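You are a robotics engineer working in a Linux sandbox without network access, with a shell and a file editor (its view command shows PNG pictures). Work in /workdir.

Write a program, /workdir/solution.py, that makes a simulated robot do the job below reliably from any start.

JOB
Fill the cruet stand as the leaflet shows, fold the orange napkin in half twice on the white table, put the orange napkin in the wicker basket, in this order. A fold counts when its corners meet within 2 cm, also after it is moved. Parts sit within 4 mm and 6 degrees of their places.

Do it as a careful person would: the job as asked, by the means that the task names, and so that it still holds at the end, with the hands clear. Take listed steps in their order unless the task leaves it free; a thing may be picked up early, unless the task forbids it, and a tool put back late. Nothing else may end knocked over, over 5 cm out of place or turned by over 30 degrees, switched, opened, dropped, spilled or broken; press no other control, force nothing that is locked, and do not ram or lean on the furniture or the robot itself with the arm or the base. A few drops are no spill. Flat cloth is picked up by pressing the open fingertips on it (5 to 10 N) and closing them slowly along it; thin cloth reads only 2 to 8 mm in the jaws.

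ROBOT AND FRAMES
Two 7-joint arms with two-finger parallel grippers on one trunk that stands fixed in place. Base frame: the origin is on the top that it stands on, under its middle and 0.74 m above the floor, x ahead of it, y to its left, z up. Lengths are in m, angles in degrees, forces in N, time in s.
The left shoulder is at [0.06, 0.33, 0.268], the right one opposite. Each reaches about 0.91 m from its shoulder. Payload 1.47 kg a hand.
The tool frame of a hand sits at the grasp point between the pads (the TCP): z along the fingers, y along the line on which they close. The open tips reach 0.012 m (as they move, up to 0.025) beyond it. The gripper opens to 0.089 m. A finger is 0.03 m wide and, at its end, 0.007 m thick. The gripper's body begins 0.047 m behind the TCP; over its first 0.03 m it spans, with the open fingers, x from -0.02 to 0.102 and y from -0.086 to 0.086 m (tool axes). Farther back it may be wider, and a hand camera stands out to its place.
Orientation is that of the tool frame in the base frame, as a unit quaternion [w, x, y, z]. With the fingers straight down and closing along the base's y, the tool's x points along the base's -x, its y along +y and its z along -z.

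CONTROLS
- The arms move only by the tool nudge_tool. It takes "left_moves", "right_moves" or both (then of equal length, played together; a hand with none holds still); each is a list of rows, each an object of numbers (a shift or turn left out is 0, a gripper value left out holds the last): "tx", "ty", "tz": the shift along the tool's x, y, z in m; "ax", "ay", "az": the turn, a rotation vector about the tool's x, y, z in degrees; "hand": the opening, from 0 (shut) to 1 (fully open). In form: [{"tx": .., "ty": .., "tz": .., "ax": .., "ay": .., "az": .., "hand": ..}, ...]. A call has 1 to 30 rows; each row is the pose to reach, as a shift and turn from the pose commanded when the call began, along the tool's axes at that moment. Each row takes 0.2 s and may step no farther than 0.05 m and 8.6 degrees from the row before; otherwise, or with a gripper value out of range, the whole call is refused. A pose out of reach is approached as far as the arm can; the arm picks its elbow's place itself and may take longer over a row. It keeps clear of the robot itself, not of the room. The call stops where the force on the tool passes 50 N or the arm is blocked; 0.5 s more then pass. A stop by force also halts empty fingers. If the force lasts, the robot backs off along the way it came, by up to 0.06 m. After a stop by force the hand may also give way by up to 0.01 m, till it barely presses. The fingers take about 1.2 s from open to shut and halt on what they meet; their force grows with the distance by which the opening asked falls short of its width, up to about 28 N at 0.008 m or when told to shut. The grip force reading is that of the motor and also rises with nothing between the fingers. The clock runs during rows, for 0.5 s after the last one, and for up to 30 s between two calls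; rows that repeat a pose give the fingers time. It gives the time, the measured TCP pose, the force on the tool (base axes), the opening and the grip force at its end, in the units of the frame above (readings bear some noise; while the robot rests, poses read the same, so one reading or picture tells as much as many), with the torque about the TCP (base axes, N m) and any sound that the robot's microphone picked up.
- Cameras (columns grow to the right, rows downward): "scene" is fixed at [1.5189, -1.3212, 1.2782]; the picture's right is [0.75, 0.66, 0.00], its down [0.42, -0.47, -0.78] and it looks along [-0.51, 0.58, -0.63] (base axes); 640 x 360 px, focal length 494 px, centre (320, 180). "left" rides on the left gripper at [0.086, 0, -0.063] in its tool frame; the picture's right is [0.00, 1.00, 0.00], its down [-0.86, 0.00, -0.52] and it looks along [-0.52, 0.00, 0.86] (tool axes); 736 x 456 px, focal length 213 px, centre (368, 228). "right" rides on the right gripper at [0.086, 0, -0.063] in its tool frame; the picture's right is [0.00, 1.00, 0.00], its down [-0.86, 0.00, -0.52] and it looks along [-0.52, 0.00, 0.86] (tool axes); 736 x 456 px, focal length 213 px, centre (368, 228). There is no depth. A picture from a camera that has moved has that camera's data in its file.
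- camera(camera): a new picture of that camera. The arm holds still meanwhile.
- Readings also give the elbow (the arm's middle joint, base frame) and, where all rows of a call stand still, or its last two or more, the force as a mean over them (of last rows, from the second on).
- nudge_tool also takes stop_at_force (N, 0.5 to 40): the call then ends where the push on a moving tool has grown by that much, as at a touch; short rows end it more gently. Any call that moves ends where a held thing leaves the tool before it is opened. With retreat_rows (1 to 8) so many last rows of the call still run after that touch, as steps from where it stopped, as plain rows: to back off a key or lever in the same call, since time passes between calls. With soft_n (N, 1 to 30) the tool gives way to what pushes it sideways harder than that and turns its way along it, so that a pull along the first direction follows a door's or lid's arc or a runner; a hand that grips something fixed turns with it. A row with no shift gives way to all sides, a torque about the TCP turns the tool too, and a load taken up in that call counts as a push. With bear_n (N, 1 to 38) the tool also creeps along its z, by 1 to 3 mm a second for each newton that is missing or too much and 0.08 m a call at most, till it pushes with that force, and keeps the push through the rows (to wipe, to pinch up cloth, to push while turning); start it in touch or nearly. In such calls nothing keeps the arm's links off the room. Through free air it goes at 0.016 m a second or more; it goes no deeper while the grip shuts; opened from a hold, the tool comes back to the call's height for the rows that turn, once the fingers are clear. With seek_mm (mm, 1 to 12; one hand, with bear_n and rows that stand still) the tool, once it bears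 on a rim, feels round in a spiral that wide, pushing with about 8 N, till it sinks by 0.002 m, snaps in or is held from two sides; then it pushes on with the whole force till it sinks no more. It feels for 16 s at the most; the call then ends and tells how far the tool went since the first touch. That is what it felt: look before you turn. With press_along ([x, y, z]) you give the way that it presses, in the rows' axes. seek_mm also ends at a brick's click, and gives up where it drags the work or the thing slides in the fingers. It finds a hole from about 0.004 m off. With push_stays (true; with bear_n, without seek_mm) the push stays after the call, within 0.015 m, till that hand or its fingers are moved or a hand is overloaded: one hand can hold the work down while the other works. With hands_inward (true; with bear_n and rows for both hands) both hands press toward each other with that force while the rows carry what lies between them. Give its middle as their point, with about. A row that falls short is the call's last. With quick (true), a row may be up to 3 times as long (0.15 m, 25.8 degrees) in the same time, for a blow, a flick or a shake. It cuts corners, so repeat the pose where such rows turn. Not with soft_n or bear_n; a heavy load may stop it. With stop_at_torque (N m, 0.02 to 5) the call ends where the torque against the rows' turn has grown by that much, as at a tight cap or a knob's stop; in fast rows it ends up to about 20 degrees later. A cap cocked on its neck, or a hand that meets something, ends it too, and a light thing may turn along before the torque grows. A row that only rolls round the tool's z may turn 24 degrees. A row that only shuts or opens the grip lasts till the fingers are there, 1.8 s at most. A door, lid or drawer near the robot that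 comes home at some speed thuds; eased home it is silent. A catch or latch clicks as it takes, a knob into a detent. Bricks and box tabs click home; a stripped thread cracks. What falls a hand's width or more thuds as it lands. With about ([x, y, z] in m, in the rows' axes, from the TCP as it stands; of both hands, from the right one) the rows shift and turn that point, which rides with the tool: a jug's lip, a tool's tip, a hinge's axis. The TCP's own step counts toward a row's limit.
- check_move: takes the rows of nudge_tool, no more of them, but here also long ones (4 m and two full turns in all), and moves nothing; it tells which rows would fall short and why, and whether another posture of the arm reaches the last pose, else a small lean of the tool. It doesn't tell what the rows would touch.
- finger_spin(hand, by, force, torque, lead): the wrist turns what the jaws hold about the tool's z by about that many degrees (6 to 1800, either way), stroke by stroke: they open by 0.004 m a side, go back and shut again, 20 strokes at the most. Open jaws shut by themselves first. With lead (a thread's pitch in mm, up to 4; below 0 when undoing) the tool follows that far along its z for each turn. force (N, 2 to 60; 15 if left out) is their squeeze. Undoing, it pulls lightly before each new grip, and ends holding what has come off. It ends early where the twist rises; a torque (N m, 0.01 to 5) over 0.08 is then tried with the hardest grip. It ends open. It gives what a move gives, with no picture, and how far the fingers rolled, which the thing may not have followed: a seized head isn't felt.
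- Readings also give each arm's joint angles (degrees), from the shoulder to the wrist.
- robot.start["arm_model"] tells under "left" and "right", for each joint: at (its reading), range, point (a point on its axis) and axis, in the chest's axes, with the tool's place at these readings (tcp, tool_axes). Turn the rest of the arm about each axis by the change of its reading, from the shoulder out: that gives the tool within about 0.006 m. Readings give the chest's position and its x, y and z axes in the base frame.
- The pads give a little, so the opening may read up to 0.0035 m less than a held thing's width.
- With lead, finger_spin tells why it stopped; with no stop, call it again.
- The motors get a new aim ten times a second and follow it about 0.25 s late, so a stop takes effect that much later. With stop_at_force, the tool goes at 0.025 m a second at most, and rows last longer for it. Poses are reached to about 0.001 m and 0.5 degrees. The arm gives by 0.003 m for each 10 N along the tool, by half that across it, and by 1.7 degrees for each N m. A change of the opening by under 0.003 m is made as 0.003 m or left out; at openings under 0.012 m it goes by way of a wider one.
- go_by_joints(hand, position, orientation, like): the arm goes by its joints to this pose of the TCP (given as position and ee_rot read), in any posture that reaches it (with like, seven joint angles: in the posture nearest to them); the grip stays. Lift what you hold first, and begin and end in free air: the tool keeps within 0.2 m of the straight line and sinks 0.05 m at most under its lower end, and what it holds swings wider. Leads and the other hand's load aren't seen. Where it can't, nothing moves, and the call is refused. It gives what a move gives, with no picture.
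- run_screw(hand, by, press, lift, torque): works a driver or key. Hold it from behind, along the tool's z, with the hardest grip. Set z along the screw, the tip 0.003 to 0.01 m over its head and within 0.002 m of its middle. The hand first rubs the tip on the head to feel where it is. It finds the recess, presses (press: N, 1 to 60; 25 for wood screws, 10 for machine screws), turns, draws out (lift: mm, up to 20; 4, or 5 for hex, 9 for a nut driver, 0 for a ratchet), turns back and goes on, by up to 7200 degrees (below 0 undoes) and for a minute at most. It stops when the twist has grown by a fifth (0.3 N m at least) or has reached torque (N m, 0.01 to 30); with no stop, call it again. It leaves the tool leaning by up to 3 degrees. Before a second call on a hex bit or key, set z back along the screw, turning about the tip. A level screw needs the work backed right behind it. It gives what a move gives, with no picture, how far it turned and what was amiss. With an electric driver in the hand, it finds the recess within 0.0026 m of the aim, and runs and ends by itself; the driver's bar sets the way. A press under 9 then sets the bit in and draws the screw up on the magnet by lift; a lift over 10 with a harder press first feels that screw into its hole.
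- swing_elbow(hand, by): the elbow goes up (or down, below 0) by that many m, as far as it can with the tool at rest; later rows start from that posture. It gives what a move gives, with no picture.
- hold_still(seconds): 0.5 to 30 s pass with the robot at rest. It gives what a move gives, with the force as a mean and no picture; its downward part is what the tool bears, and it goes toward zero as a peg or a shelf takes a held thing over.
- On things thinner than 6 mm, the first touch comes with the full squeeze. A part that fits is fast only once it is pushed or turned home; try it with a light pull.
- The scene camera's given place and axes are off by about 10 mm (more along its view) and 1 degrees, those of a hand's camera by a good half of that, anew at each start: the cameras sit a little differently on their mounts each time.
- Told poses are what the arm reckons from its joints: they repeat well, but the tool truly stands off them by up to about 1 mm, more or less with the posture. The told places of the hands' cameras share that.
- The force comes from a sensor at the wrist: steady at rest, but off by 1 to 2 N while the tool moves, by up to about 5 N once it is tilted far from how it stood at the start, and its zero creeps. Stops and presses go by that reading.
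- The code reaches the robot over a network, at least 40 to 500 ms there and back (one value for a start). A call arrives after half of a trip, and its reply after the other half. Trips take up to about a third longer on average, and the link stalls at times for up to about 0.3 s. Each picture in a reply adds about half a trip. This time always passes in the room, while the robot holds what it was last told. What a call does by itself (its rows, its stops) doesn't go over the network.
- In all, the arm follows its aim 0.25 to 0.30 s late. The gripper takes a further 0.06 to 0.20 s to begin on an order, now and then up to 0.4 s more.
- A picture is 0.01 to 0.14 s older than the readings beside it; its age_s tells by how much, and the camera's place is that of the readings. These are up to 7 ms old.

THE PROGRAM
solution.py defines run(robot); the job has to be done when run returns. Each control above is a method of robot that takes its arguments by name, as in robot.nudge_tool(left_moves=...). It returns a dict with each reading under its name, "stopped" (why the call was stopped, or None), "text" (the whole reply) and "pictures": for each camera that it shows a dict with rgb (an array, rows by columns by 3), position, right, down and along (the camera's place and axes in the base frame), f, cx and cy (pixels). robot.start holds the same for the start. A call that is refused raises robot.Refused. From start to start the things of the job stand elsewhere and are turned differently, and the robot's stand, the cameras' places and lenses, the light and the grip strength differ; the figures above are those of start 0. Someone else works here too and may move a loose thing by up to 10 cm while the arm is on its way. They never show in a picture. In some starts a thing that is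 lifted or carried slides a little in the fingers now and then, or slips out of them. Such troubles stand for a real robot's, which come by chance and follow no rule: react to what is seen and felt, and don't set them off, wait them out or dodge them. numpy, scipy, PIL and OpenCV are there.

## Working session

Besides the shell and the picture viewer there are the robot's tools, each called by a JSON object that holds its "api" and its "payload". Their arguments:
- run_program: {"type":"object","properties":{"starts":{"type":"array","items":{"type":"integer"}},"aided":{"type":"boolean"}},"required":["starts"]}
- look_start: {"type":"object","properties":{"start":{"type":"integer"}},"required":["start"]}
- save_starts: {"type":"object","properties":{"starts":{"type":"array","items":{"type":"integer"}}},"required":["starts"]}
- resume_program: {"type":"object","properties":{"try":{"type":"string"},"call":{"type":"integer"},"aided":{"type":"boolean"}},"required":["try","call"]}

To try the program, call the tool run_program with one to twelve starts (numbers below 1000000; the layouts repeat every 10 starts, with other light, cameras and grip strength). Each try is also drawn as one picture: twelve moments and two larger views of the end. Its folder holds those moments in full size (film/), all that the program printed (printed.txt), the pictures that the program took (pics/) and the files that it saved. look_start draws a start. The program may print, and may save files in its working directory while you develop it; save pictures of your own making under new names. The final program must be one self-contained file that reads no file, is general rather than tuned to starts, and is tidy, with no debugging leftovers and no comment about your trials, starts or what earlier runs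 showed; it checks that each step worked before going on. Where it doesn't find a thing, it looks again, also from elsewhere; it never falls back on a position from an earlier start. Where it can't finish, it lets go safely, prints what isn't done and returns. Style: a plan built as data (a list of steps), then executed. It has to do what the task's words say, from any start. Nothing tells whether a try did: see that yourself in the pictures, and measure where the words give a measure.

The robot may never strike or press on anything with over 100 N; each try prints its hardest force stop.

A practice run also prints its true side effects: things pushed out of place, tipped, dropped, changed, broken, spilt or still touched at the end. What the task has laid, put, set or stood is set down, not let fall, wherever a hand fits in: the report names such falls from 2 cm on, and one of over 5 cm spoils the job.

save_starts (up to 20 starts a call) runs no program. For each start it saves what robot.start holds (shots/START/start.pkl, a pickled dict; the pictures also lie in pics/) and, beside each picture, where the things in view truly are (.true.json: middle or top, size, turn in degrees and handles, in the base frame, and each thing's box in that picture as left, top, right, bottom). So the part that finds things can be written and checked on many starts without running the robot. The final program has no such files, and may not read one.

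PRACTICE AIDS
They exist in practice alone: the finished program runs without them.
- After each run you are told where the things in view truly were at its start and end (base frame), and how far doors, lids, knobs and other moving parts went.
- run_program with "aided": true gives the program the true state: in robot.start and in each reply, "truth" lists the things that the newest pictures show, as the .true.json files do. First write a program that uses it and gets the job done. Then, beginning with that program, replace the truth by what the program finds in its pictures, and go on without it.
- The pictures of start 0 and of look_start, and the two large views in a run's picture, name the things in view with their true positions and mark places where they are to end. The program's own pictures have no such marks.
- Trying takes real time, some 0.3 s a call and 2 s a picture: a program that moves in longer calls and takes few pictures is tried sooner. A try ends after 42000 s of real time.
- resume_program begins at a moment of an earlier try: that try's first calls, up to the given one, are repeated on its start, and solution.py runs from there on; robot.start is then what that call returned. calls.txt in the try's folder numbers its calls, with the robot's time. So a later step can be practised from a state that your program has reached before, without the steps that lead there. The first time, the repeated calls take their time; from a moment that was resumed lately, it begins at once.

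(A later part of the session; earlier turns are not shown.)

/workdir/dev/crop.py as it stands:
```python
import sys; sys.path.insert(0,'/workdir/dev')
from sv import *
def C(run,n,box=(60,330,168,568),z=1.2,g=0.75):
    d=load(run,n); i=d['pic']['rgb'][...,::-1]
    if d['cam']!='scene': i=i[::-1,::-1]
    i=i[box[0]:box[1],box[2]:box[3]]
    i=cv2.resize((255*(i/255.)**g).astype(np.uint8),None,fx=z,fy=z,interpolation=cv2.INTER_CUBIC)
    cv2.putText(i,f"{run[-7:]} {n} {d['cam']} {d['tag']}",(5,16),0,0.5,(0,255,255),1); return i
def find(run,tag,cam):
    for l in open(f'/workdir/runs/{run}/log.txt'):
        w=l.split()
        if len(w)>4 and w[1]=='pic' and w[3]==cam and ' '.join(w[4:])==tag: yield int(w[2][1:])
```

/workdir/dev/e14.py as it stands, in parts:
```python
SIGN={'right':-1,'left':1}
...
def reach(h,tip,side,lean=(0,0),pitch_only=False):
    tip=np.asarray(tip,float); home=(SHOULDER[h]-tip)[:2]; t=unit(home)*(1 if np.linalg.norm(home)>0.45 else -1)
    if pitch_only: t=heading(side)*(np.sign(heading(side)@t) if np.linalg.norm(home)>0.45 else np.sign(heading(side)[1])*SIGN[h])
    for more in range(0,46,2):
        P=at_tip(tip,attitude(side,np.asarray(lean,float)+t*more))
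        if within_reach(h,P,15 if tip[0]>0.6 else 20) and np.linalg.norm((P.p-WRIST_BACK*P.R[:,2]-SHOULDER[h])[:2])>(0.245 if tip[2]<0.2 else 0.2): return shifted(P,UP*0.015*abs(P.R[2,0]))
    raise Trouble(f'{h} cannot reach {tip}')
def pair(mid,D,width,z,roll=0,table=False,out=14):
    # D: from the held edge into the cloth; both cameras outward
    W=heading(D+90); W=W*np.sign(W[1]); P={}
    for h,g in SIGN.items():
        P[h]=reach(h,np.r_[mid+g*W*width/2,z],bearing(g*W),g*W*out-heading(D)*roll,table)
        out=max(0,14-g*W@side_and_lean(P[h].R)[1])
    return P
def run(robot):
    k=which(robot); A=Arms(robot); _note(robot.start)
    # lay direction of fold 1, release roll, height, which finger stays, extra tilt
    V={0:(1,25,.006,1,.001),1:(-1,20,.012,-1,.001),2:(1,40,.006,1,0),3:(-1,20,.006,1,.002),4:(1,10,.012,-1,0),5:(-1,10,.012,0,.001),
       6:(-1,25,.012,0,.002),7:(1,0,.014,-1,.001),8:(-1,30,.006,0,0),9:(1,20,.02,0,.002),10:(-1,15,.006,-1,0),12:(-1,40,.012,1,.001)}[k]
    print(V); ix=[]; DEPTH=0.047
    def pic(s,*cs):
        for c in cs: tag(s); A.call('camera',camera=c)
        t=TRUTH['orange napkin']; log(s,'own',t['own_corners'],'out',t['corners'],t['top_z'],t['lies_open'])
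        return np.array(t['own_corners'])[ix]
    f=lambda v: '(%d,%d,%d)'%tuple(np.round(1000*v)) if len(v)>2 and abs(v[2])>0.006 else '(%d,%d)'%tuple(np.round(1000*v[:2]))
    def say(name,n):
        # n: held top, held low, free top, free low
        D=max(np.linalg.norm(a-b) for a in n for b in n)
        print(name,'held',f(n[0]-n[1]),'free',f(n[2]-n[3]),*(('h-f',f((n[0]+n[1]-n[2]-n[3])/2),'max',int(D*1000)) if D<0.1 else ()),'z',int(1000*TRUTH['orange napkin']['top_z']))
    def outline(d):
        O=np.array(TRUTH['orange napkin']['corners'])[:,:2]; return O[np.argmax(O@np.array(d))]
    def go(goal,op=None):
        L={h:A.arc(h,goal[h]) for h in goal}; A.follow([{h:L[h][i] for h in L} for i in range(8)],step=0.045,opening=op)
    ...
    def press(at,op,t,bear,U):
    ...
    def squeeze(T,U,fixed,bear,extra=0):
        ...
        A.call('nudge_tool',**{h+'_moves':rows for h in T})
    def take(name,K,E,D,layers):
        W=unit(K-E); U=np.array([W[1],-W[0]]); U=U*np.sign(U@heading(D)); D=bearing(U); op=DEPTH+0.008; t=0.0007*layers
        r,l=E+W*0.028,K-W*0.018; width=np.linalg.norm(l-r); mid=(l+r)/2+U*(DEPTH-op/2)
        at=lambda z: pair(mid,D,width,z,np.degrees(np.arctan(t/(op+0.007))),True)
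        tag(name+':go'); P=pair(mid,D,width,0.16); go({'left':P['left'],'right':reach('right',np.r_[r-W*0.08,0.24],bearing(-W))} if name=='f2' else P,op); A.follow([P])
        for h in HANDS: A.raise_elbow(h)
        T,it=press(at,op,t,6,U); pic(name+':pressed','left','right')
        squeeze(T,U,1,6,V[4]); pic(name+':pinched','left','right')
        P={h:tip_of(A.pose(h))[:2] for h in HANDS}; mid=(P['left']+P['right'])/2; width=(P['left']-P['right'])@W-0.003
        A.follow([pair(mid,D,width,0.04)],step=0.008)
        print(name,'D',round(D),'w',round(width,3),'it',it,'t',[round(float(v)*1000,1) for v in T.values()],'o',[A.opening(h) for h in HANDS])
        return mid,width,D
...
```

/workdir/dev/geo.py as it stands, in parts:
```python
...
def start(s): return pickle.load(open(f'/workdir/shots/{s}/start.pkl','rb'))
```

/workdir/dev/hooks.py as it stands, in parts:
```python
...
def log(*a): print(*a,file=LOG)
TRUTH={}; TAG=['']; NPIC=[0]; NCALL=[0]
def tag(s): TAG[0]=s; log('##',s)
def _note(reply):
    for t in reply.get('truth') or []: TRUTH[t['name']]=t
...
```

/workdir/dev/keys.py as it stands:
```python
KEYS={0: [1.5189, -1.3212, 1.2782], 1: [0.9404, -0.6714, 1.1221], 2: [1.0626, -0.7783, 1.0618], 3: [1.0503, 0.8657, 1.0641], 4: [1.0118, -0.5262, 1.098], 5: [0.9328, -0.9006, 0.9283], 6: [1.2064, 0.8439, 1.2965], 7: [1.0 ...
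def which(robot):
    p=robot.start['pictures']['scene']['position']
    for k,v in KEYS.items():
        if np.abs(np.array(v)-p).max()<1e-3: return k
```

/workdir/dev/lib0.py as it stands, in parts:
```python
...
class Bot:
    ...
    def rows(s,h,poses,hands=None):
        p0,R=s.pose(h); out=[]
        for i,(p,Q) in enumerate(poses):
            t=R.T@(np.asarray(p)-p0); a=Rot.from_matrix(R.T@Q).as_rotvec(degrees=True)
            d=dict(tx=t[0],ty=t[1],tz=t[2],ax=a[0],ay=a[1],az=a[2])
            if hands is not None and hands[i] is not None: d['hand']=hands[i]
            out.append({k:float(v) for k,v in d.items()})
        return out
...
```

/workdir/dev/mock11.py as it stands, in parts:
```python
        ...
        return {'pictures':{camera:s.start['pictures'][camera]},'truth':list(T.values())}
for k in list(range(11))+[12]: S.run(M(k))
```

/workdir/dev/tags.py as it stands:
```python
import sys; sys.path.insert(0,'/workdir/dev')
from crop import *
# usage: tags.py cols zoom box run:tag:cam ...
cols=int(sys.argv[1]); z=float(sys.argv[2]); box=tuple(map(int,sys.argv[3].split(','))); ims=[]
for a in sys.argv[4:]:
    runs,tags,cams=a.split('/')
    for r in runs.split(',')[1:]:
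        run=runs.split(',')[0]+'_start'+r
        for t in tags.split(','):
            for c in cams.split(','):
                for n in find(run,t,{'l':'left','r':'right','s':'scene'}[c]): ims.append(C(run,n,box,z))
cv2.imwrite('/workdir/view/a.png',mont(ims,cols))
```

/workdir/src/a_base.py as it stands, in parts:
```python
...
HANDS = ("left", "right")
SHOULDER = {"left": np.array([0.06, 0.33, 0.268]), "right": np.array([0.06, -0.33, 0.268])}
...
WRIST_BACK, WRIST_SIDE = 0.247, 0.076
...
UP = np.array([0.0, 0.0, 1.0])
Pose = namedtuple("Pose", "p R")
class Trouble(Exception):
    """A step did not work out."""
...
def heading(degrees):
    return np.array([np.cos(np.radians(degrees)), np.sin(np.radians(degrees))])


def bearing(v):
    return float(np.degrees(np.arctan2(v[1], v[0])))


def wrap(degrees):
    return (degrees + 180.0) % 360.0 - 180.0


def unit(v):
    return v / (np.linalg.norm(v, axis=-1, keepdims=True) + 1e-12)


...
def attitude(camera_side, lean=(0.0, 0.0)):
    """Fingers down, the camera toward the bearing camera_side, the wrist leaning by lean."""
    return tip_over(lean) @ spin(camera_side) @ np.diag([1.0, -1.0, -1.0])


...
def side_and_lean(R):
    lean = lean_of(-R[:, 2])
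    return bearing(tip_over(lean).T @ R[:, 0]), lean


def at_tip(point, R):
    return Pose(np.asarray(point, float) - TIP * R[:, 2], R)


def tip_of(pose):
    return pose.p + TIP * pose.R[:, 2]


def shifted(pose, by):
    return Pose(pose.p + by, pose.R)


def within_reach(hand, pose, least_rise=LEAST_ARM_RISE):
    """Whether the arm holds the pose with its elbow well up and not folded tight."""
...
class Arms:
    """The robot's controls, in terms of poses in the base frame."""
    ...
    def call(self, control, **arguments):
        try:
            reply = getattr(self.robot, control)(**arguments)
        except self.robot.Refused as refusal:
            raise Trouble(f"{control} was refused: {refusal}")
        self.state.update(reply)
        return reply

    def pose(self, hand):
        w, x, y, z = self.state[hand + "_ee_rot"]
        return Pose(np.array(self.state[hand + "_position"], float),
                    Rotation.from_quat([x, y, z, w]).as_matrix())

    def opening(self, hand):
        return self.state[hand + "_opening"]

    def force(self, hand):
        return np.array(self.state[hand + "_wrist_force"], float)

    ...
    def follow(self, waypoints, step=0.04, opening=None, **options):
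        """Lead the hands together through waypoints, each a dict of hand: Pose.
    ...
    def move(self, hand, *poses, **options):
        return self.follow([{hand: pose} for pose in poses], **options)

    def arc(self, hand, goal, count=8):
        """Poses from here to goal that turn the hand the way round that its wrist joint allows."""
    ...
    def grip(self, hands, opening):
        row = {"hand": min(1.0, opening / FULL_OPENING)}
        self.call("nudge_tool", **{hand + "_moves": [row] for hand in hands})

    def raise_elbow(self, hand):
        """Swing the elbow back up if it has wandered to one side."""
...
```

```bash
cd /workdir; python - <<'E'
s=open('dev/e14.py').read()
head=s[:s.index("def run(robot):")]
head=head.replace("    for h,g in SIGN.items():\n        P[h]=reach(h,np.r_[mid+g*W*width/2,z]","    if width<0.02: return {'left':reach('left',np.r_[mid,z],bearing(W),-heading(D)*roll,table)}\n    for h,g in SIGN.items():\n        P[h]=reach(h,np.r_[mid+g*W*width/2,z]")
body=s[s.index("    def pic(s,*cs):"):s.index("    def take(name")]
new='''def run(robot):
    A=Arms(robot); _note(robot.start); ix=[]; X=np.array([1.,0]); V=VARIANT(robot); print(V)
'''+body+'''
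    def take(name,K,E,D,layers,one=None,depth=0.047,extra=0.001,inset=0.018,outside=0.008):
        W=unit(K-E); U=np.array([W[1],-W[0]]); U=U*np.sign(U@heading(D)); D=bearing(U); op=depth+outside; t=0.0007*layers
        r,l=(E+W*V.get('e',0.028),K-W*inset) if one is None else (K-W*one,)*2; width=np.linalg.norm(l-r); mid=(l+r)/2+U*(depth-op/2)
        at=lambda z: pair(mid,D,width,z,np.degrees(np.arctan(t/(op+0.007))),True)
        tag(name+':go'); P=pair(mid,D,width,0.16); go({'left':P['left'],'right':reach('right',np.r_[r-W*0.08,0.24],bearing(-W))} if name=='f2' and one is None else P,op); A.follow([P])
        for h in P: A.raise_elbow(h)
        T,it=press(at,op,t,6,U)
        squeeze(T,U,1,6,extra); n=pic(name+':pinched',*P)
        P={h:tip_of(A.pose(h))[:2] for h in P}; mid=np.mean(list(P.values()),0); width=(P['left']-P['right'])@W-0.003 if one is None else 0
        A.follow([pair(mid,D,width,0.04)],step=0.008)
        print(name,'D',round(D),'w',round(width,3),'it',it,'o',[A.opening(h) for h in P])
        return mid,width,D
    def spread(hs,U,wide):
        M={}
        for h in hs:
            R=A.pose(h).R; rows=[]
            for o in np.linspace(0.004,wide,6)[1:]:
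                d=R.T@np.r_[U*o/2,abs(R[2,1])*o/2]; rows.append(dict(tx=d[0],ty=d[1],tz=d[2],hand=max(o,0.014)/0.089))
            M[h+'_moves']=rows+[rows[-1]]*2
        A.call('nudge_tool',**M)
    def tell(name,n): print(name,*[f(v-n[3]*[1,1,0]) for v in n[:3]],'max',int(1000*max(np.linalg.norm(a-b) for a in n for b in n)),'z',int(1000*TRUTH['orange napkin']['top_z']))
    try:
        C=np.array(TRUTH['orange napkin']['own_corners']); far=np.argsort(-C[:,0]); ix+=[i for p in (far[:2],far[2:]) for i in sorted(p,key=lambda i:-(i in V['top']))]
        n=C[ix]; say('turned',n)
        K=np.array([n[:2,0].max(),n[:2,1].min()]); mid,w,D=take('f2',K,outline([1,-1]),180,2,V.get('one'),V.get('depth',0.047)); side=(n[0]+n[1])[1]/2-mid[1]
        hs=list(pair(mid,D,w,0.1)); hx=0.375
        A.follow([pair(mid+X*0.01,D,w,0.08),pair(np.array([hx+0.185,mid[1]]),180,w,0.14)],step=0.02); n=pic('f2:up','left'); say(' up',n)
        aim=lambda n: (n[2]+n[3])[:2]/2-[0,side]; o=aim(n); lean=V['lean']; z=0.008+0.009*np.sin(np.radians(lean))
        A.follow([pair(o+X*s,180,w,s-0.033,-lean*t) for s,t in ((0.16,0),(0.12,0.4),(0.085,0.8))],step=0.02)
        A.follow([pair(o+X*0.06,180,w,0.03,-lean,True),pair(o+X*0.043,180,w,z,-lean,True)],step=0.01); tell('down',pic('f2:down',*hs))
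        spread(hs,-X,V['wide']); tell('open',pic('f2:open',*hs))
        A.follow([{h:shifted(A.pose(h),np.array([-0.06,0,0])) for h in hs}],step=0.008); tell('swept',pic('f2:swept',*hs))
        A.follow([{h:shifted(A.pose(h),UP*0.03) for h in hs},pair(o,180,w,0.12)],step=0.02); tell('FOLD2',pic('f2:done',*hs))
        P=lambda z: pair(o+X*0.02-[0,0.01*(w>0)],180,w+0.02*(w>0),z,0,True)
        A.follow([P(0.03)],opening=0.02); A.follow([P(0.01)],step=0.005); A.call('nudge_tool',**{h+'_moves':[{}]*6 for h in hs},bear_n=6)
        A.follow([P(0.03),P(0.1)],step=0.015); tell('pressed',pic('f2:ironed',*hs))
    except Trouble as e:
        print('TROUBLE',TAG[0],e); pic('trouble','right','left')
'''
open('dev/e15.py','w').write(head+new)
E
cat > dev/v15.py <<'E'
def VARIANT(robot):
    y=[t for t in robot.start['truth'] if t['name']=='orange napkin'][0]['own_corners'][0][1]
    if y>0.3: return dict(top=(2,3),lean=15,wide=0.03)
    if y>0.18: return dict(top=(2,3),lean=15,wide=0.03,one=0.065)
    return dict(top=(2,3),lean=15,wide=0.03,one=0.04)
E
cat src/a_base.py dev/hooks.py dev/v15.py dev/e15.py > solution.py; python -c "import ast;ast.parse(open('solution.py').read())"; grep "^turn:done" runs/017_start{4,7,9}/log.txt | cut -c1-150
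```

```text
runs/017_start4/log.txt:turn:done own [[0.165, 0.363, 0.001], [0.502, 0.37, 0.001], [0.498, 0.369, 0.002], [0.162, 0.365, 0.002]] out [[0.162, 0.365, 
runs/017_start7/log.txt:turn:done own [[0.165, 0.212, 0.001], [0.505, 0.219, 0.001], [0.5, 0.223, 0.001], [0.162, 0.215, 0.002]] out [[0.162, 0.215, 0
runs/017_start9/log.txt:turn:done own [[0.166, 0.115, 0.001], [0.506, 0.118, 0.001], [0.501, 0.122, 0.001], [0.163, 0.117, 0.002]] out [[0.163, 0.117,
```

{"api": "resume_program", "payload": {"try": "017_start4", "call": 42, "aided": true}}

```text
start 4: the program ran to its end; ended at 119 s after 28 calls; force stops 0; side effects: none; picture: runs/018_start4/film.png
truly, at the start (base frame, m): cruet stand middle [0.485, 0.005, 0.082], turned 90.0 degrees; table oil bottle middle [0.636, -0.18, 0.068], turned 98.0 degrees; green sauce bottle middle [0.725, -0.168, 0.068], turned 98.0 degrees; table vinegar bottle middle [0.547, -0.192, 0.068], turned 98.0 degrees; table salt shaker middle [0.611, -0.259, 0.037], turned 98.0 degrees; table pepper shaker middle [0.75, -0.241, 0.037], turned 98.0 degrees; table paprika shaker middle [0.542, -0.269, 0.037], turned 98.0 degrees; toothpick holder middle [0.68, -0.25, 0.037], turned 98.0 degrees; orange napkin middle [0.647, 0.527, 0.0], its own corners [[0.813, 0.339, 0.001], [0.831, 0.683, 0.001], [0.49, 0.707, 0.001], [0.472, 0.363, 0.001]], 100% lying open; white table top [0.39, 0.125, 0.0], turned 90.0 degrees; wicker basket inside top [0.699, 0.159, 0.004], turned 95.0 degrees; cruet leaflet middle [0.252, -0.215, 0.133], turned 87.0 degrees
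truly, at the end (base frame, m): cruet stand middle [0.485, 0.005, 0.082], turned 90.0 degrees; table oil bottle middle [0.636, -0.18, 0.068], turned 98.0 degrees; green sauce bottle middle [0.725, -0.168, 0.068], turned 98.0 degrees; table vinegar bottle middle [0.547, -0.192, 0.068], turned 98.0 degrees; table salt shaker middle [0.611, -0.259, 0.037], turned 98.0 degrees; table pepper shaker middle [0.75, -0.241, 0.037], turned 98.0 degrees; table paprika shaker middle [0.542, -0.269, 0.037], turned 98.0 degrees; toothpick holder middle [0.68, -0.25, 0.037], turned 98.0 degrees; orange napkin middle [0.411, 0.294, 0.006], its own corners [[0.329, 0.378, 0.001], [0.354, 0.371, 0.02], [0.337, 0.373, 0.011], [0.33, 0.383, 0.001]], 26% lying open; white table top [0.39, 0.125, 0.0], turned 90.0 degrees; wicker basket inside top [0.699, 0.159, 0.004], turned 95.0 degrees; wicker basket middle [0.699, 0.159, 0.019], turned 95.0 degrees
truly, parts that move: burger press plunger slides from 0 (shut) to 85 (open) mm: -0 at the start, -0 to -0 on the way, -0 at the end; salad spinner basket turns from 0 (shut) to 360 (open) degrees: -0 at the start, -0 to -0 on the way, -0 at the end
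{'top': (2, 3), 'lean': 15, 'wide': 0.03}
turned held (-4,-1) free (-3,2) z 19
f2 D -178 w 0.101 it 1 o [0.0112, 0.004]
 up held (0,2) free (1,2) z 159
down (46,-5,15) (47,-6,9) (2,5) max 48 z 38
open (16,-5,18) (31,-7,21) (1,5) max 37 z 34
swept (8,-5,11) (25,-7,20) (1,5) max 32 z 34
TROUBLE f2:swept the right hand fell short of its goal
```

{"api": "resume_program", "payload": {"try": "017_start7", "call": 39, "aided": true}}

```text
start 7: the program ran to its end; ended at 118 s after 26 calls; force stops 0; side effects: none; picture: runs/019_start7/film.png
truly, at the start (base frame, m): cruet stand middle [0.485, -0.145, 0.082], turned 90.0 degrees; table oil bottle middle [0.654, -0.334, 0.068], turned 94.0 degrees; green sauce bottle middle [0.744, -0.328, 0.068], turned 94.0 degrees; table vinegar bottle middle [0.565, -0.341, 0.068], turned 94.0 degrees; table salt shaker middle [0.625, -0.412, 0.037], turned 94.0 degrees; table pepper shaker middle [0.764, -0.402, 0.037], turned 94.0 degrees; table paprika shaker middle [0.555, -0.416, 0.037], turned 94.0 degrees; toothpick holder middle [0.694, -0.407, 0.037], turned 94.0 degrees; orange napkin middle [0.653, 0.349, 0.0], its own corners [[0.836, 0.179, 0.001], [0.821, 0.522, 0.001], [0.479, 0.513, 0.001], [0.494, 0.17, 0.001]], 100% lying open; white table top [0.39, -0.025, 0.0], turned 90.0 degrees; wicker basket inside top [0.694, -0.009, 0.004], turned 88.0 degrees
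truly, at the end (base frame, m): cruet stand middle [0.485, -0.145, 0.082], turned 90.0 degrees; table oil bottle middle [0.654, -0.334, 0.068], turned 94.0 degrees; green sauce bottle middle [0.744, -0.328, 0.068], turned 94.0 degrees; table vinegar bottle middle [0.565, -0.341, 0.068], turned 94.0 degrees; table salt shaker middle [0.625, -0.412, 0.037], turned 94.0 degrees; table pepper shaker middle [0.764, -0.402, 0.037], turned 94.0 degrees; table paprika shaker middle [0.555, -0.416, 0.037], turned 94.0 degrees; toothpick holder middle [0.694, -0.407, 0.037], turned 94.0 degrees; orange napkin middle [0.417, 0.143, 0.006], its own corners [[0.331, 0.219, 0.001], [0.342, 0.214, 0.011], [0.333, 0.218, 0.003], [0.329, 0.222, 0.002]], 26% lying open; white table top [0.39, -0.025, 0.0], turned 90.0 degrees; wicker basket inside top [0.694, -0.009, 0.004], turned 88.0 degrees; cruet leaflet middle [0.227, -0.361, 0.133], turned 92.0 degrees; wicker basket middle [0.694, -0.009, 0.019], turned 88.0 degrees; brown cruet tray middle [0.657, -0.367, 0.006], turned 94.0 degrees
truly, parts that move: burger press plunger slides from 0 (shut) to 85 (open) mm: -0 at the start, -0 to -0 on the way, -0 at the end; salad spinner basket turns from 0 (shut) to 360 (open) degrees: -0 at the start, -0 to -0 on the way, -0 at the end
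{'top': (2, 3), 'lean': 15, 'wide': 0.03, 'one': 0.065}
turned held (-5,4) free (-3,3) z 19
f2 D -179 w 0 it 0 o [0.004]
 up held (-1,4) free (-2,3) z 161
down (60,-2,21) (61,-5,20) (-2,4) max 66 z 46
open (5,-1,13) (12,-5,14) (-2,4) max 20 z 39
swept (2,-1) (11,-4,11) (-2,4) max 17 z 39
FOLD2 (2,-1) (11,-4,11) (-2,4) max 17 z 39
pressed (2,-1) (11,-5,11) (-2,3) max 17 z 39
```

```bash
cd /workdir; ls -lt --time-style=full-iso runs | head -4
```

```text
total 516
drwxr-xr-x 4 agent agent 4096 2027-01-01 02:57:51.864501652 +0000 019_start7
drwxr-xr-x 4 agent agent 4096 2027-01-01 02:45:56.752533767 +0000 018_start4
drwxr-xr-x 4 agent agent 4096 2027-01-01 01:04:14.032807833 +0000 017_start8
```

```bash
cd /workdir; python dev/tags.py 3 1.3 60,340,130,610 019,7/f2:pinched,f2:up,f2:down,f2:open,f2:swept,f2:done/l
```

```text
(no output)
```

View /workdir/view/a.png

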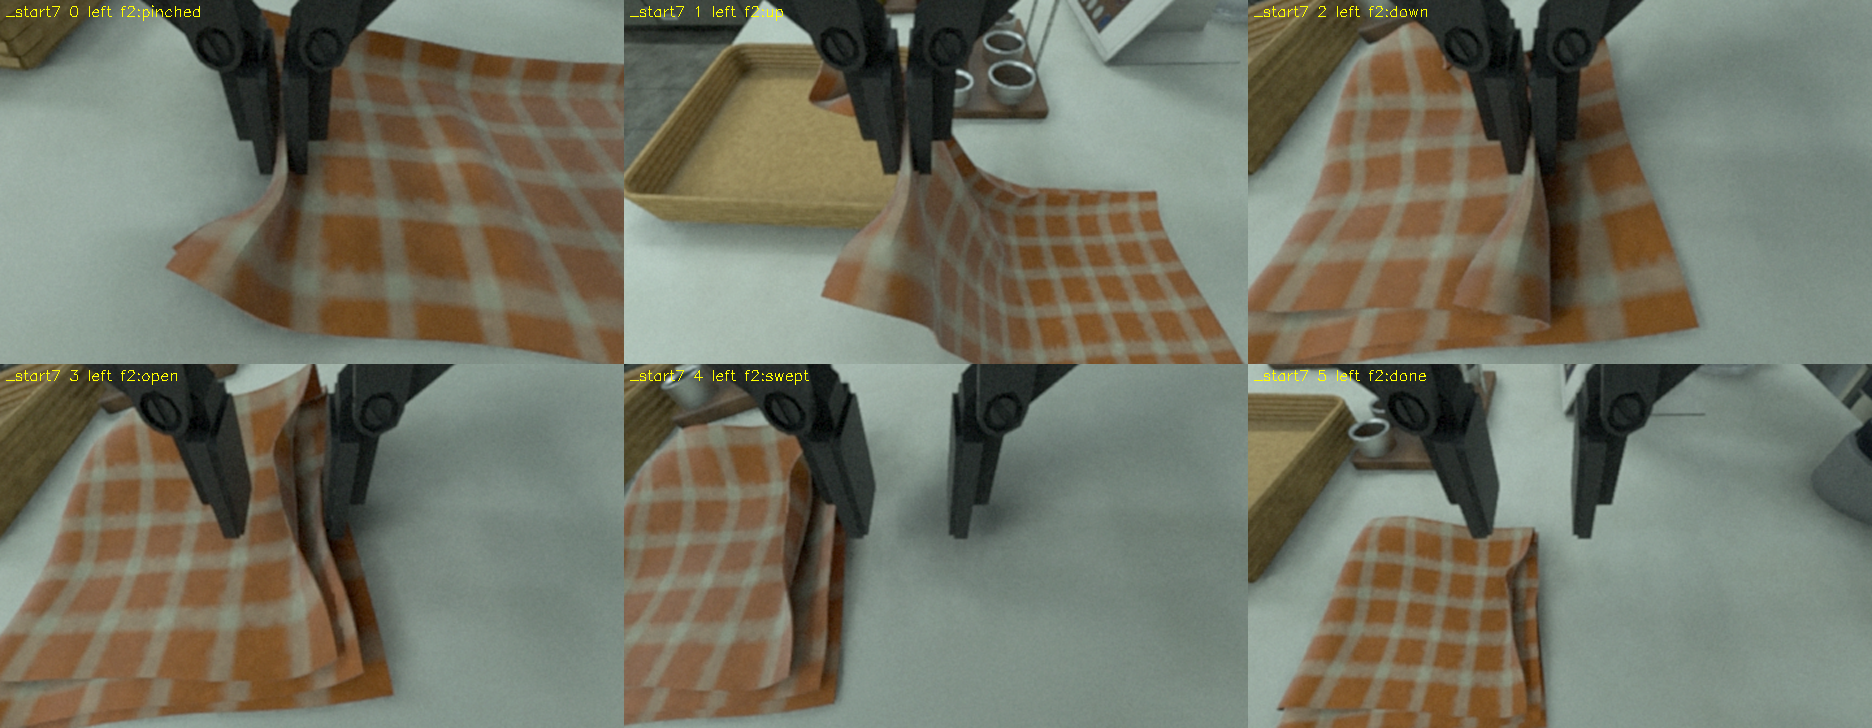

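```bash
cd /workdir; grep -n "def gather" -A14 dev/e11.py | cut -c1-200 | head -24; cat > dev/e16.py <<'E'
SIGN={'right':-1,'left':1}
ext=lambda o: 0.025-0.055*(1-np.sqrt(1-(max(0,o-0.018)/0.11)**2))
def reach(h,tip,side,lean=(0,0),pitch_only=False):
    tip=np.asarray(tip,float); home=(SHOULDER[h]-tip)[:2]; t=unit(home)*(1 if np.linalg.norm(home)>0.45 else -1)
    if pitch_only: t=heading(side)*(np.sign(heading(side)@t) if np.linalg.norm(home)>0.45 else np.sign(heading(side)[1])*SIGN[h])
    for more in range(0,46,2):
        P=at_tip(tip,attitude(side,np.asarray(lean,float)+t*more))
        if within_reach(h,P,15 if tip[0]>0.6 else 20) and np.linalg.norm((P.p-WRIST_BACK*P.R[:,2]-SHOULDER[h])[:2])>(0.245 if tip[2]<0.2 else 0.2): return shifted(P,UP*0.015*abs(P.R[2,0]))
    raise Trouble(f'{h} cannot reach {tip}')
def side_for(h,p,D):
    out=np.asarray(p)[:2]-SHOULDER[h][:2]
    return max((D+90,D-90),key=lambda s: heading(s)@out)
def run(robot):
    k=which(robot); A=Arms(robot); _note(robot.start); V=VARIANTS[k]; print(V); ix=[]; X=np.array([1.,0]); Y=np.array([0.,1])
    def pic(s,*cs):
        for c in cs: tag(s); A.call('camera',camera=c)
        t=TRUTH['orange napkin']; log(s,'own',t['own_corners'],'out',t['corners'],t['top_z'],t['lies_open'])
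        return np.array(t['own_corners'])[ix]
    f=lambda v: '(%d,%d,%d)'%tuple(np.round(1000*v)) if len(v)>2 and abs(v[2])>0.006 else '(%d,%d)'%tuple(np.round(1000*v[:2]))
    def tell(name,n): print(name,*[f(v-n[0]) for v in n[1:]],'max',int(1000*max(np.linalg.norm(a-b) for a in n for b in n)),'z',int(1000*TRUTH['orange napkin']['top_z']))
    def outline(d):
        O=np.array(TRUTH['orange napkin']['corners'])[:,:2]; return O[np.argmax(O@np.array(d))]
    def go(goal,op=None):
        L={h:A.arc(h,goal[h]) for h in goal}; A.follow([{h:L[h][i] for h in L} for i in range(8)],step=0.045,opening=op)
    def free(*W,**kw):
        try: A.follow(list(W),**kw)
        except Slipped: log('slipped while free'); A.follow(list(W)[-1:],**kw)
    def slide(c,a,path):
        at=lambda c,a,z: at_tip(np.r_[c,z],attitude(a))
        go({'left':at(c,a,0.16)},0.07); A.raise_elbow('left')
        A.move('left',at(c,a,0.025)); A.move('left',at(c,a,0.0),step=0.008)
        A.call('nudge_tool',left_moves=[{}]*4,bear_n=5)
        for c1,a1 in path:
            z=tip_of(A.pose('left'))[2]; n=max(1,int(abs(a1-a)/4))
            A.move('left',*[at(c+(c1-c)*t,a+(a1-a)*t,z) for t in np.arange(1,n+1)/n],step=0.02,bear_n=5); c,a=c1,a1
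        free({'left':at(c,a,0.03)},{'left':at(c+[0.03,0.03],a,0.2)})
    def press(at,op,t,bear,U,aim=0):
        hs=list(at(0.03)); A.follow([at(0.06),at(0.032)],opening=op,step=0.03)
        if any(abs(A.opening(h)-op)>0.002 for h in hs): A.grip(hs,op)
        A.follow([at(0.008+t+ext(op)-0.025)],step=0.008)
        zero={h:(A.force(h),np.array(A.state[h+'_torque'])) for h in hs}; turn={h:0.0 for h in hs}
        for it in range(6):
            A.call('nudge_tool',**{h+'_moves':[{'ax':turn[h]}]*(6 if it==0 else 4) for h in hs},bear_n=bear,push_stays=True); lev={}
            for h in hs:
                R=A.pose(h).R; F=A.force(h)-zero[h][0]; M=np.array(A.state[h+'_torque'])-zero[h][1]-np.cross(R[:,2]*ext(op),F)
                lev[h]=M@R[:,0]/max(F[2],2)/(op/2+0.003); turn[h]=float(np.clip(lev[h],-1,1)*0.035/(op+0.007)*(abs(lev[h])>0.35))
            rolls={h:float(-U@side_and_lean(A.pose(h).R)[1]) for h in hs}
            log('level',[round(float(v),2) for v in lev.values()],[round(v,2) for v in rolls.values()],[round(float(tip_of(A.pose(h))[2]),4) for h in hs])
            if not any(turn.values()): break
        return {h:max(0,np.tan(np.radians(rolls[h])))*(op+0.007)*(t>0) for h in hs},it
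    def squeeze(T,U,fixed,bear,extra=0):
        M={}; n=max(5,int(max(A.opening(h) for h in T)/0.005))
        for h,t in T.items():
            P=A.pose(h); o0=A.opening(h); s=np.sign(P.R[:2,1]@U); finger=lambda o: np.array([0,fixed*s*o/2,ext(o)]); rows=[]
            tilt=lambda o: np.degrees(np.arctan((t+extra*np.clip((o0-0.01-o)/0.015,0,1))/(o+0.007)))
            for o in np.linspace(o0,0,n+1)[1:]:
                a=-s*(tilt(max(o,0.02))-tilt(o0)); Q=Rotation.from_euler('x',a,degrees=True).as_matrix(); d=finger(o0)-Q@finger(o)
                if extra: d[2]-=extra*np.clip((o0-0.01-o)/0.015,0,1)
                rows.append(dict(tx=d[0],ty=d[1],tz=d[2],ax=a,hand=max(o,0.014)/0.089 if o>0 else 0.0))
            M[h+'_moves']=rows+[rows[-1]]*3
        rep=A.call('nudge_tool',**M,bear_n=bear)
        if rep['stopped']: print('  stopped',rep['stopped'][:60])
        rows=[{'tz':z,'hand':0.0} for z in (-0.002,-0.004,-0.005,-0.005,-0.006,-0.006)]
        A.call('nudge_tool',**{h+'_moves':rows for h in T})
    def take(name,h,hem,D,layers,depth,extra,side,outside=0.008):
        U=heading(D); op=depth+outside; t=0.0007*layers; mid=hem+U*(depth-op/2)
        at=lambda z: {h:reach(h,np.r_[mid,z],side,-U*np.degrees(np.arctan(t/(op+0.007))),True)}
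        tag(name+':go'); go({h:reach(h,np.r_[mid,0.2],side)},op); A.raise_elbow(h)
        T,it=press(at,op,t,6,U); pic(name+':pressed',h); squeeze(T,U,1,6,extra); n=pic(name+':pinched',h)
        mid=tip_of(A.pose(h))[:2]; A.move(h,reach(h,np.r_[mid,0.04],side),step=0.008)
        print(name,h,'it',it,'t',round(1000*T[h],1),'o',A.opening(h)); return mid
    def spread(h,U,wide):
        R=A.pose(h).R; rows=[]
        for o in np.linspace(0.004,wide,6)[1:]:
            d=R.T@np.r_[U*o/2,abs(R[2,1])*o/2]; rows.append(dict(tx=d[0],ty=d[1],tz=d[2],hand=max(o,0.014)/0.089))
        A.call('nudge_tool',**{h+'_moves':rows+[rows[-1]]*2})
    try:
        ty=TRUTH['white table']['top'][1]; B=TRUTH['wicker basket inside']; b=np.array(B['top'][:2])
        C=np.array(TRUTH['orange napkin']['own_corners'])[:,:2]; c=C.mean(0)
        ix+=[int(np.argmax((C-c)@np.array(d))) for d in [(-1,-1),(-1,1),(1,-1),(1,1)]]; nr,nl,fr,fl=C[ix]
        ac=bearing(nl-nr+fl-fr); yn=ty+0.2; goal=np.array([0.385,yn])
        A.follow([{h:Pose(np.r_[A.pose(h).p[:2],0.36],A.pose(h).R) for h in HANDS}])
        A.move('right',Pose(np.array([0.5,A.pose('right').p[1],0.36]),A.pose('right').R))
        go({'right':at_tip([0.5,-0.2,0.33],attitude(90)),'left':at_tip(np.r_[c,0.25],attitude(ac-90))},0.07); A.raise_elbow('right')
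        tag('sl'); slide(c,ac-90,[(np.array([goal[0],c[1]-0.02]),0),(goal,0)])
        nr,nl,fr,fl=pic('sl:done','left')[:,:2]
        # fold 1
        r,l=(nr+fr)/2,(nl+fl)/2; ac=bearing(l-r); m=(l+r)/2+heading(ac)*0.005+X*V.get('bias',0); half=np.linalg.norm(l-r)/2-0.021
        line=lambda m,a,z,yaw=0,t=False: {h:reach(h,np.r_[m+g*heading(a)*half,z],a+yaw,(0,0),t) for h,g in SIGN.items()}
        go(line(m,ac,0.2),0.08); A.raise_elbow('right'); A.raise_elbow('left')
        tag('f1:start'); T,it=press(lambda z: line(m,ac,z,V.get('yaw',-10),True),0.08,0,7,heading(ac-90)); squeeze(T,heading(ac-90),0,7); n=pic('f1:pinched','left','right')
        print('f1 it',it,'gaps',int(1000*(n[2]-n[0])[0]),int(1000*(n[3]-n[1])[0]))
        A.follow([line(m,ac,0.04)],step=0.008); hang=0.132
        A.follow([line(m,ac,hang+0.025)],step=0.02)
        s=np.array([0.315,yn]); e=s+X*(hang+0.04)
        A.follow([line(s,90,hang+0.025)],step=0.02)
        A.follow([line(s,90,hang+0.012),line(s+X*0.05,90,hang-0.015),line(e-X*0.02,90,0.02),line(e,90,0.012)],step=0.02)
        A.grip(HANDS,0.022); free(line(e,90,0.052),line(e,90,0.2),step=0.02)
        ix[:]=[ix[i] for i in (2,0,1,3)]     # L1..L4 after fold 2
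        n=pic('f1:done','left','right'); print('FOLD1 free',f(n[1]-n[0]),'held',f(n[2]-n[3]))
        go({'right':at_tip([0.45,min(ty-0.15,-0.15),0.3],attitude(0))})
        # fold 2
        K=np.array([n[2:,0].max(),n[2:,1].max()]); W=unit(outline([1,1])-K); D=bearing((n[0]+n[1]-n[2]-n[3])); U=heading(D); h='left'; sd=D+90
        mid=take('f2',h,K+W*V['at'],D,2,V.get('depth',0.047),0.001,sd); side=(K+W*V['at']-(n[2]+n[3])[:2]/2)@heading(sd)*heading(sd)
        at=lambda p,z,lean=0,t=False: reach(h,np.r_[p,z],sd,U*lean,t)
        A.move(h,at(mid+U*0.015,0.08),at(mid+U*0.06,0.14),step=0.02); n=pic('f2:up',h); print(' up free',f(n[1]-n[0]),'held',f(n[2]-n[3]))
        aim=lambda n: (n[0]+n[1])[:2]/2+side; o=aim(n); lean=V['lean']; z=0.008+0.009*np.sin(np.radians(lean))
        A.move(h,*[at(o-U*s,s-0.033,lean*t) for s,t in ((0.16,0),(0.12,0.4),(0.085,0.8))],step=0.02); n=pic('f2:near',h); print(' moved',f(aim(n)-o)); o=aim(n)
        A.move(h,at(o-U*0.06,0.03,lean,True),at(o-U*V.get('short',0.04),z,lean,True),step=0.01); pic('f2:down',h)
        spread(h,U,0.03); tell('open',pic('f2:open',h)); P=A.pose(h); sw=V.get('sweep',0.05)
        free({h:shifted(P,np.r_[U*sw,0])},{h:shifted(P,np.r_[U*sw,0.03])},step=0.008); free({h:at(o-U*0.08,0.15)},step=0.03)
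        n=pic('f2:done',h); tell('FOLD2',n)
        # carry
        h='left' if b[1]>0 else 'right'
        if h=='right': go({'left':at_tip([0.42,ty+0.45,0.3],attitude(0))})
        K=n[:,:2].min(0); kind,s,depth,extra=V['carry']; Ue=unit(outline([-1,1])-n[:,:2].mean(0)); Uh=heading(bearing(Ue)-90)
        if kind=='G':
            D=bearing(Ue+Uh); mid=n[:,:2].mean(0)+heading(D)*s; sd=D if h=='left' else D; op=0.086
            tag('c:go'); go({h:reach(h,np.r_[mid,0.2],sd)},op); A.raise_elbow(h)
            T,it=press(lambda z:{h:reach(h,np.r_[mid,z],sd,(0,0),True)},op,0,6,heading(D+90)); pic('c:pressed',h); squeeze(T,heading(D+90),0,6); pic('c:pinched',h)
            A.move(h,reach(h,np.r_[mid,0.04],sd),step=0.008); print('c',h,'o',A.opening(h)); D2=B['yaw']-90+45; length=0.215; e=b-heading(D2)*(0.115-s)
        else:
            D=bearing(Uh if kind=='K' else Ue); sd=(D+90 if h=='right' else D-90) if kind=='K' else D-90
            mid=take('c',h,K+(Ue if kind=='K' else Uh)*s,D,4,depth,extra,sd); D2=B['yaw']-90; length=0.175-depth
            e=b-heading(D2)*(0.082-depth)+heading(D2+90)*(s-0.085)*(1 if kind=='K' else -1)
        U=heading(D); A.move(h,reach(h,np.r_[mid+U*0.05,0.13],sd),reach(h,np.r_[mid+U*0.08,length+0.07],sd),step=0.025); tell(' up',pic('c:up',h))
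        sd+=wrap(D2-D); U=heading(D2); at=lambda s,z: reach(h,np.r_[e+U*s,z],sd); S=length-0.01 if kind!='G' else 0.15
        go({h:at(S,length+0.07)}); pic('c:hang',h)
        A.move(h,at(S,length+0.012),at(S-0.03,length-0.025),at(0.018,0.035),step=0.02); A.move(h,at(0,0.014),step=0.008); tell(' down',pic('c:down',h))
        if kind=='G': A.grip([h],0.04)
        else: spread(h,-U,0.032)
        free({h:shifted(A.pose(h),UP*0.04)},{h:at(0,0.15)},step=0.02); tell('BASKET',pic('c:done',h))
    except Trouble as e:
        print('TROUBLE',TAG[0],e); pic('trouble','right','left')
E
cat > dev/v16.py <<'E'
VARIANTS={0:dict(at=.065,lean=15,carry=('K',.06,.047,.001)),1:dict(at=.08,lean=15,carry=('K',.06,.068,.001)),2:dict(at=.095,lean=15,carry=('G',.026,0,0)),
3:dict(at=.08,lean=0,carry=('H',.06,.047,.001)),4:dict(at=.065,lean=0,sweep=.005,carry=('K',.04,.047,.002)),5:dict(at=.08,lean=30,carry=('K',.08,.058,.002)),
6:dict(at=.05,lean=15,carry=('G',.026,0,0)),7:dict(at=.08,lean=15,yaw=-13,carry=('K',.06,.047,.003)),8:dict(at=.095,lean=0,yaw=-7,carry=('H',.06,.068,.002)),
9:dict(at=.065,lean=15,depth=.04,carry=('K',.04,.068,.002)),10:dict(at=.08,lean=15,depth=.054,carry=('G',.02,0,0)),12:dict(at=.08,lean=15,bias=.002,carry=('K',.08,.047,.001))}
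E
cat src/a_base.py dev/keys.py dev/hooks.py dev/v16.py dev/e16.py > solution.py; cat dev/mock14.py; cat dev/mock.py
```

```text
import sys; sys.path.insert(0,'/workdir/dev')
from mock import *
import copy, collide, io, contextlib
os.makedirs('/tmp/mock',exist_ok=True); os.chdir('/tmp/mock')
import solution as S
class M(Mock):
    def __init__(s,k):
        super().__init__(k); s.k=k; s.T={t['name']:t for t in s.start['truth']}; s.W=collide.world(s.T); s.near={}
    def nudge_tool(s,left_moves=None,right_moves=None,**kw):
        st0=dict(s.st); n=len(left_moves or right_moves)
        for i in sorted(set(list(range(1,n,3))+[n])):
            s.st=dict(st0); r=super().nudge_tool(left_moves and left_moves[:i],right_moves and right_moves[:i],**kw)
            for h in ('left','right'):
                if abs(s.st[h+'_joint angles'][6])>165: s.near[S.TAG[0]+' J7'+h]=int(s.st[h+'_joint angles'][6])
            for name,d in collide.gaps(s.st,s.W).items():
                if d<0.015: key=S.TAG[0]+' '+name; s.near[key]=min(s.near.get(key,99),int(d*1000))
        return r
    def camera(s,camera):
        T=copy.deepcopy(s.T); N=T['orange napkin']; ty=T['white table']['top'][1]
        C=np.array(N['own_corners']); sg=np.sign(C[:,:2]-C[:,:2].mean(0)); t=S.TAG[0]
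        g={0:1,1:-1,2:1,3:-1,4:1,5:-1,6:-1,7:1,8:-1,9:1}[s.k]; y1=ty+0.075
        if t.startswith(('sl','f1:p')): C[:,:2]=[0.385,ty+0.2]+sg*0.1715
        elif t.startswith('f1'): C[:,0]=0.355 if g>0 else 0.475; C[:,1]=ty+0.2+sg[:,1]*0.1715
        elif t.startswith(('turn','f2:p')): C[:,0]=0.335+sg[:,1]*g*0.1715; C[:,1]=y1+0.165; N['corners']=[[0.506,y1,0],[0.164,y1,0]]
        else: C[:,0]=0.375; C[:,1]=y1+0.165; N['corners']=[[0.375,y1,0]]
        N['own_corners']=C.tolist()
        return {'pictures':{camera:s.start['pictures'][camera]},'truth':list(T.values())}
for k in range(10):
    m=M(k); o=io.StringIO()
    with contextlib.redirect_stdout(o): S.run(m)
    print(k,[l for l in o.getvalue().split('\n') if 'TROUBLE' in l],m.near)
import sys, os; sys.path.insert(0,'/workdir/dev'); sys.path.insert(0,'/workdir')
from geo import *
from scipy.spatial.transform import Rotation as Rot
class Mock:
    class Refused(Exception): pass
    def __init__(s,k):
        s.start=start(k); s.start['truth']=list(truth(k).values()); s.st={a:b for a,b in s.start.items() if a not in('pictures','truth')}; s.st['stopped']=None; s.st['text']=''
    def nudge_tool(s,left_moves=None,right_moves=None,**kw):
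        for h,rows in (('left',left_moves),('right',right_moves)):
            if not rows: continue
            assert len(rows)<=30
            w,x,y,z=s.st[h+'_ee_rot']; R=Rot.from_quat([x,y,z,w]); p=np.array(s.st[h+'_position']); lt=np.zeros(3); lr=Rot.identity()
            for r in rows:
                t=np.array([r.get(k,0) for k in('tx','ty','tz')]); q=Rot.from_rotvec([r.get(k,0) for k in('ax','ay','az')],degrees=True)
                assert np.linalg.norm(t-lt)<=0.05 and np.degrees((lr.inv()*q).magnitude())<=8.6,(t,lt); lt,lr=t,q
                if 'hand' in r: assert 0<=r['hand']<=1; s.st[h+'_opening']=max(0.002,r['hand']*0.089)
            s.st[h+'_position']=(p+R.apply(t)).round(4).tolist(); x,y,z,w=(R*q).as_quat(); s.st[h+'_ee_rot']=[w,x,y,z]; s.st['time_s']+=0.2*len(rows)+0.5
            import solution as S; P=np.array(s.st[h+'_position']); sd=S.side_and_lean((R*q).as_matrix())[0]; s.st[h+'_joint angles']=s.st[h+'_joint angles'][:6]+[S.wrap(sd-S.bearing(P-S.SHOULDER[h]))*(1 if h=='left' else -1)]
        return dict(s.st)
    def camera(s,camera): return {'pictures':{camera:s.start['pictures'][camera]},'truth':s.start['truth']}
    def swing_elbow(s,**k): return dict(s.st)
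    def hold_still(s,**k): return dict(s.st)
if __name__=='__main__':
    os.makedirs('/tmp/mock',exist_ok=True); os.chdir('/tmp/mock')
    import solution
    if len(sys.argv)>2: solution.within_reach=lambda *a,**k: True
    solution.run(Mock(int(sys.argv[1])))
```

```bash
cd /workdir; sed -i 's/S=length-0.01 if kind!=.G. else 0.15/S=length-0.01/' dev/e16.py; python - <<'E'
s=open('/workdir/dev/mock14.py').read()
a=s.index("        g={0:1"); b=s.index("        N['own_corners']")
s=s[:a]+'''        if t.startswith(('sl','f1:p')): C[:,:2]=[0.385,ty+0.2]+sg*0.1715
        elif t.startswith(('f1','f2:p')): C[:,0]=0.335; C[:,1]=ty+0.2+sg[:,1]*0.1715; N['corners']=[[0.5,ty+0.37,0]]
        else: C[:,0]=0.335; C[:,1]=ty+0.09; N['corners']=[[0.335,ty+0.26,0]]
'''+s[b:]
s=s.replace("for k in range(10):","for k in list(range(11))+[12]:")
open('/workdir/dev/mock16.py','w').write(s)
E
cat src/a_base.py dev/keys.py dev/hooks.py dev/v16.py dev/e16.py > solution.py; python dev/mock16.py 2>&1 | tail -20
```

```text
0 [] {}
1 [] {}
2 [] {}
3 [] {'c:done J7left': -168}
4 [] {'c:done J7left': -169}
5 [] {}
6 [] {'c:hang r-stand': 9, 'c:down r-stand': 7}
7 [] {}
8 [] {}
9 [] {}
10 [] {'c:down l-basket': 11}
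12 [] {}
```

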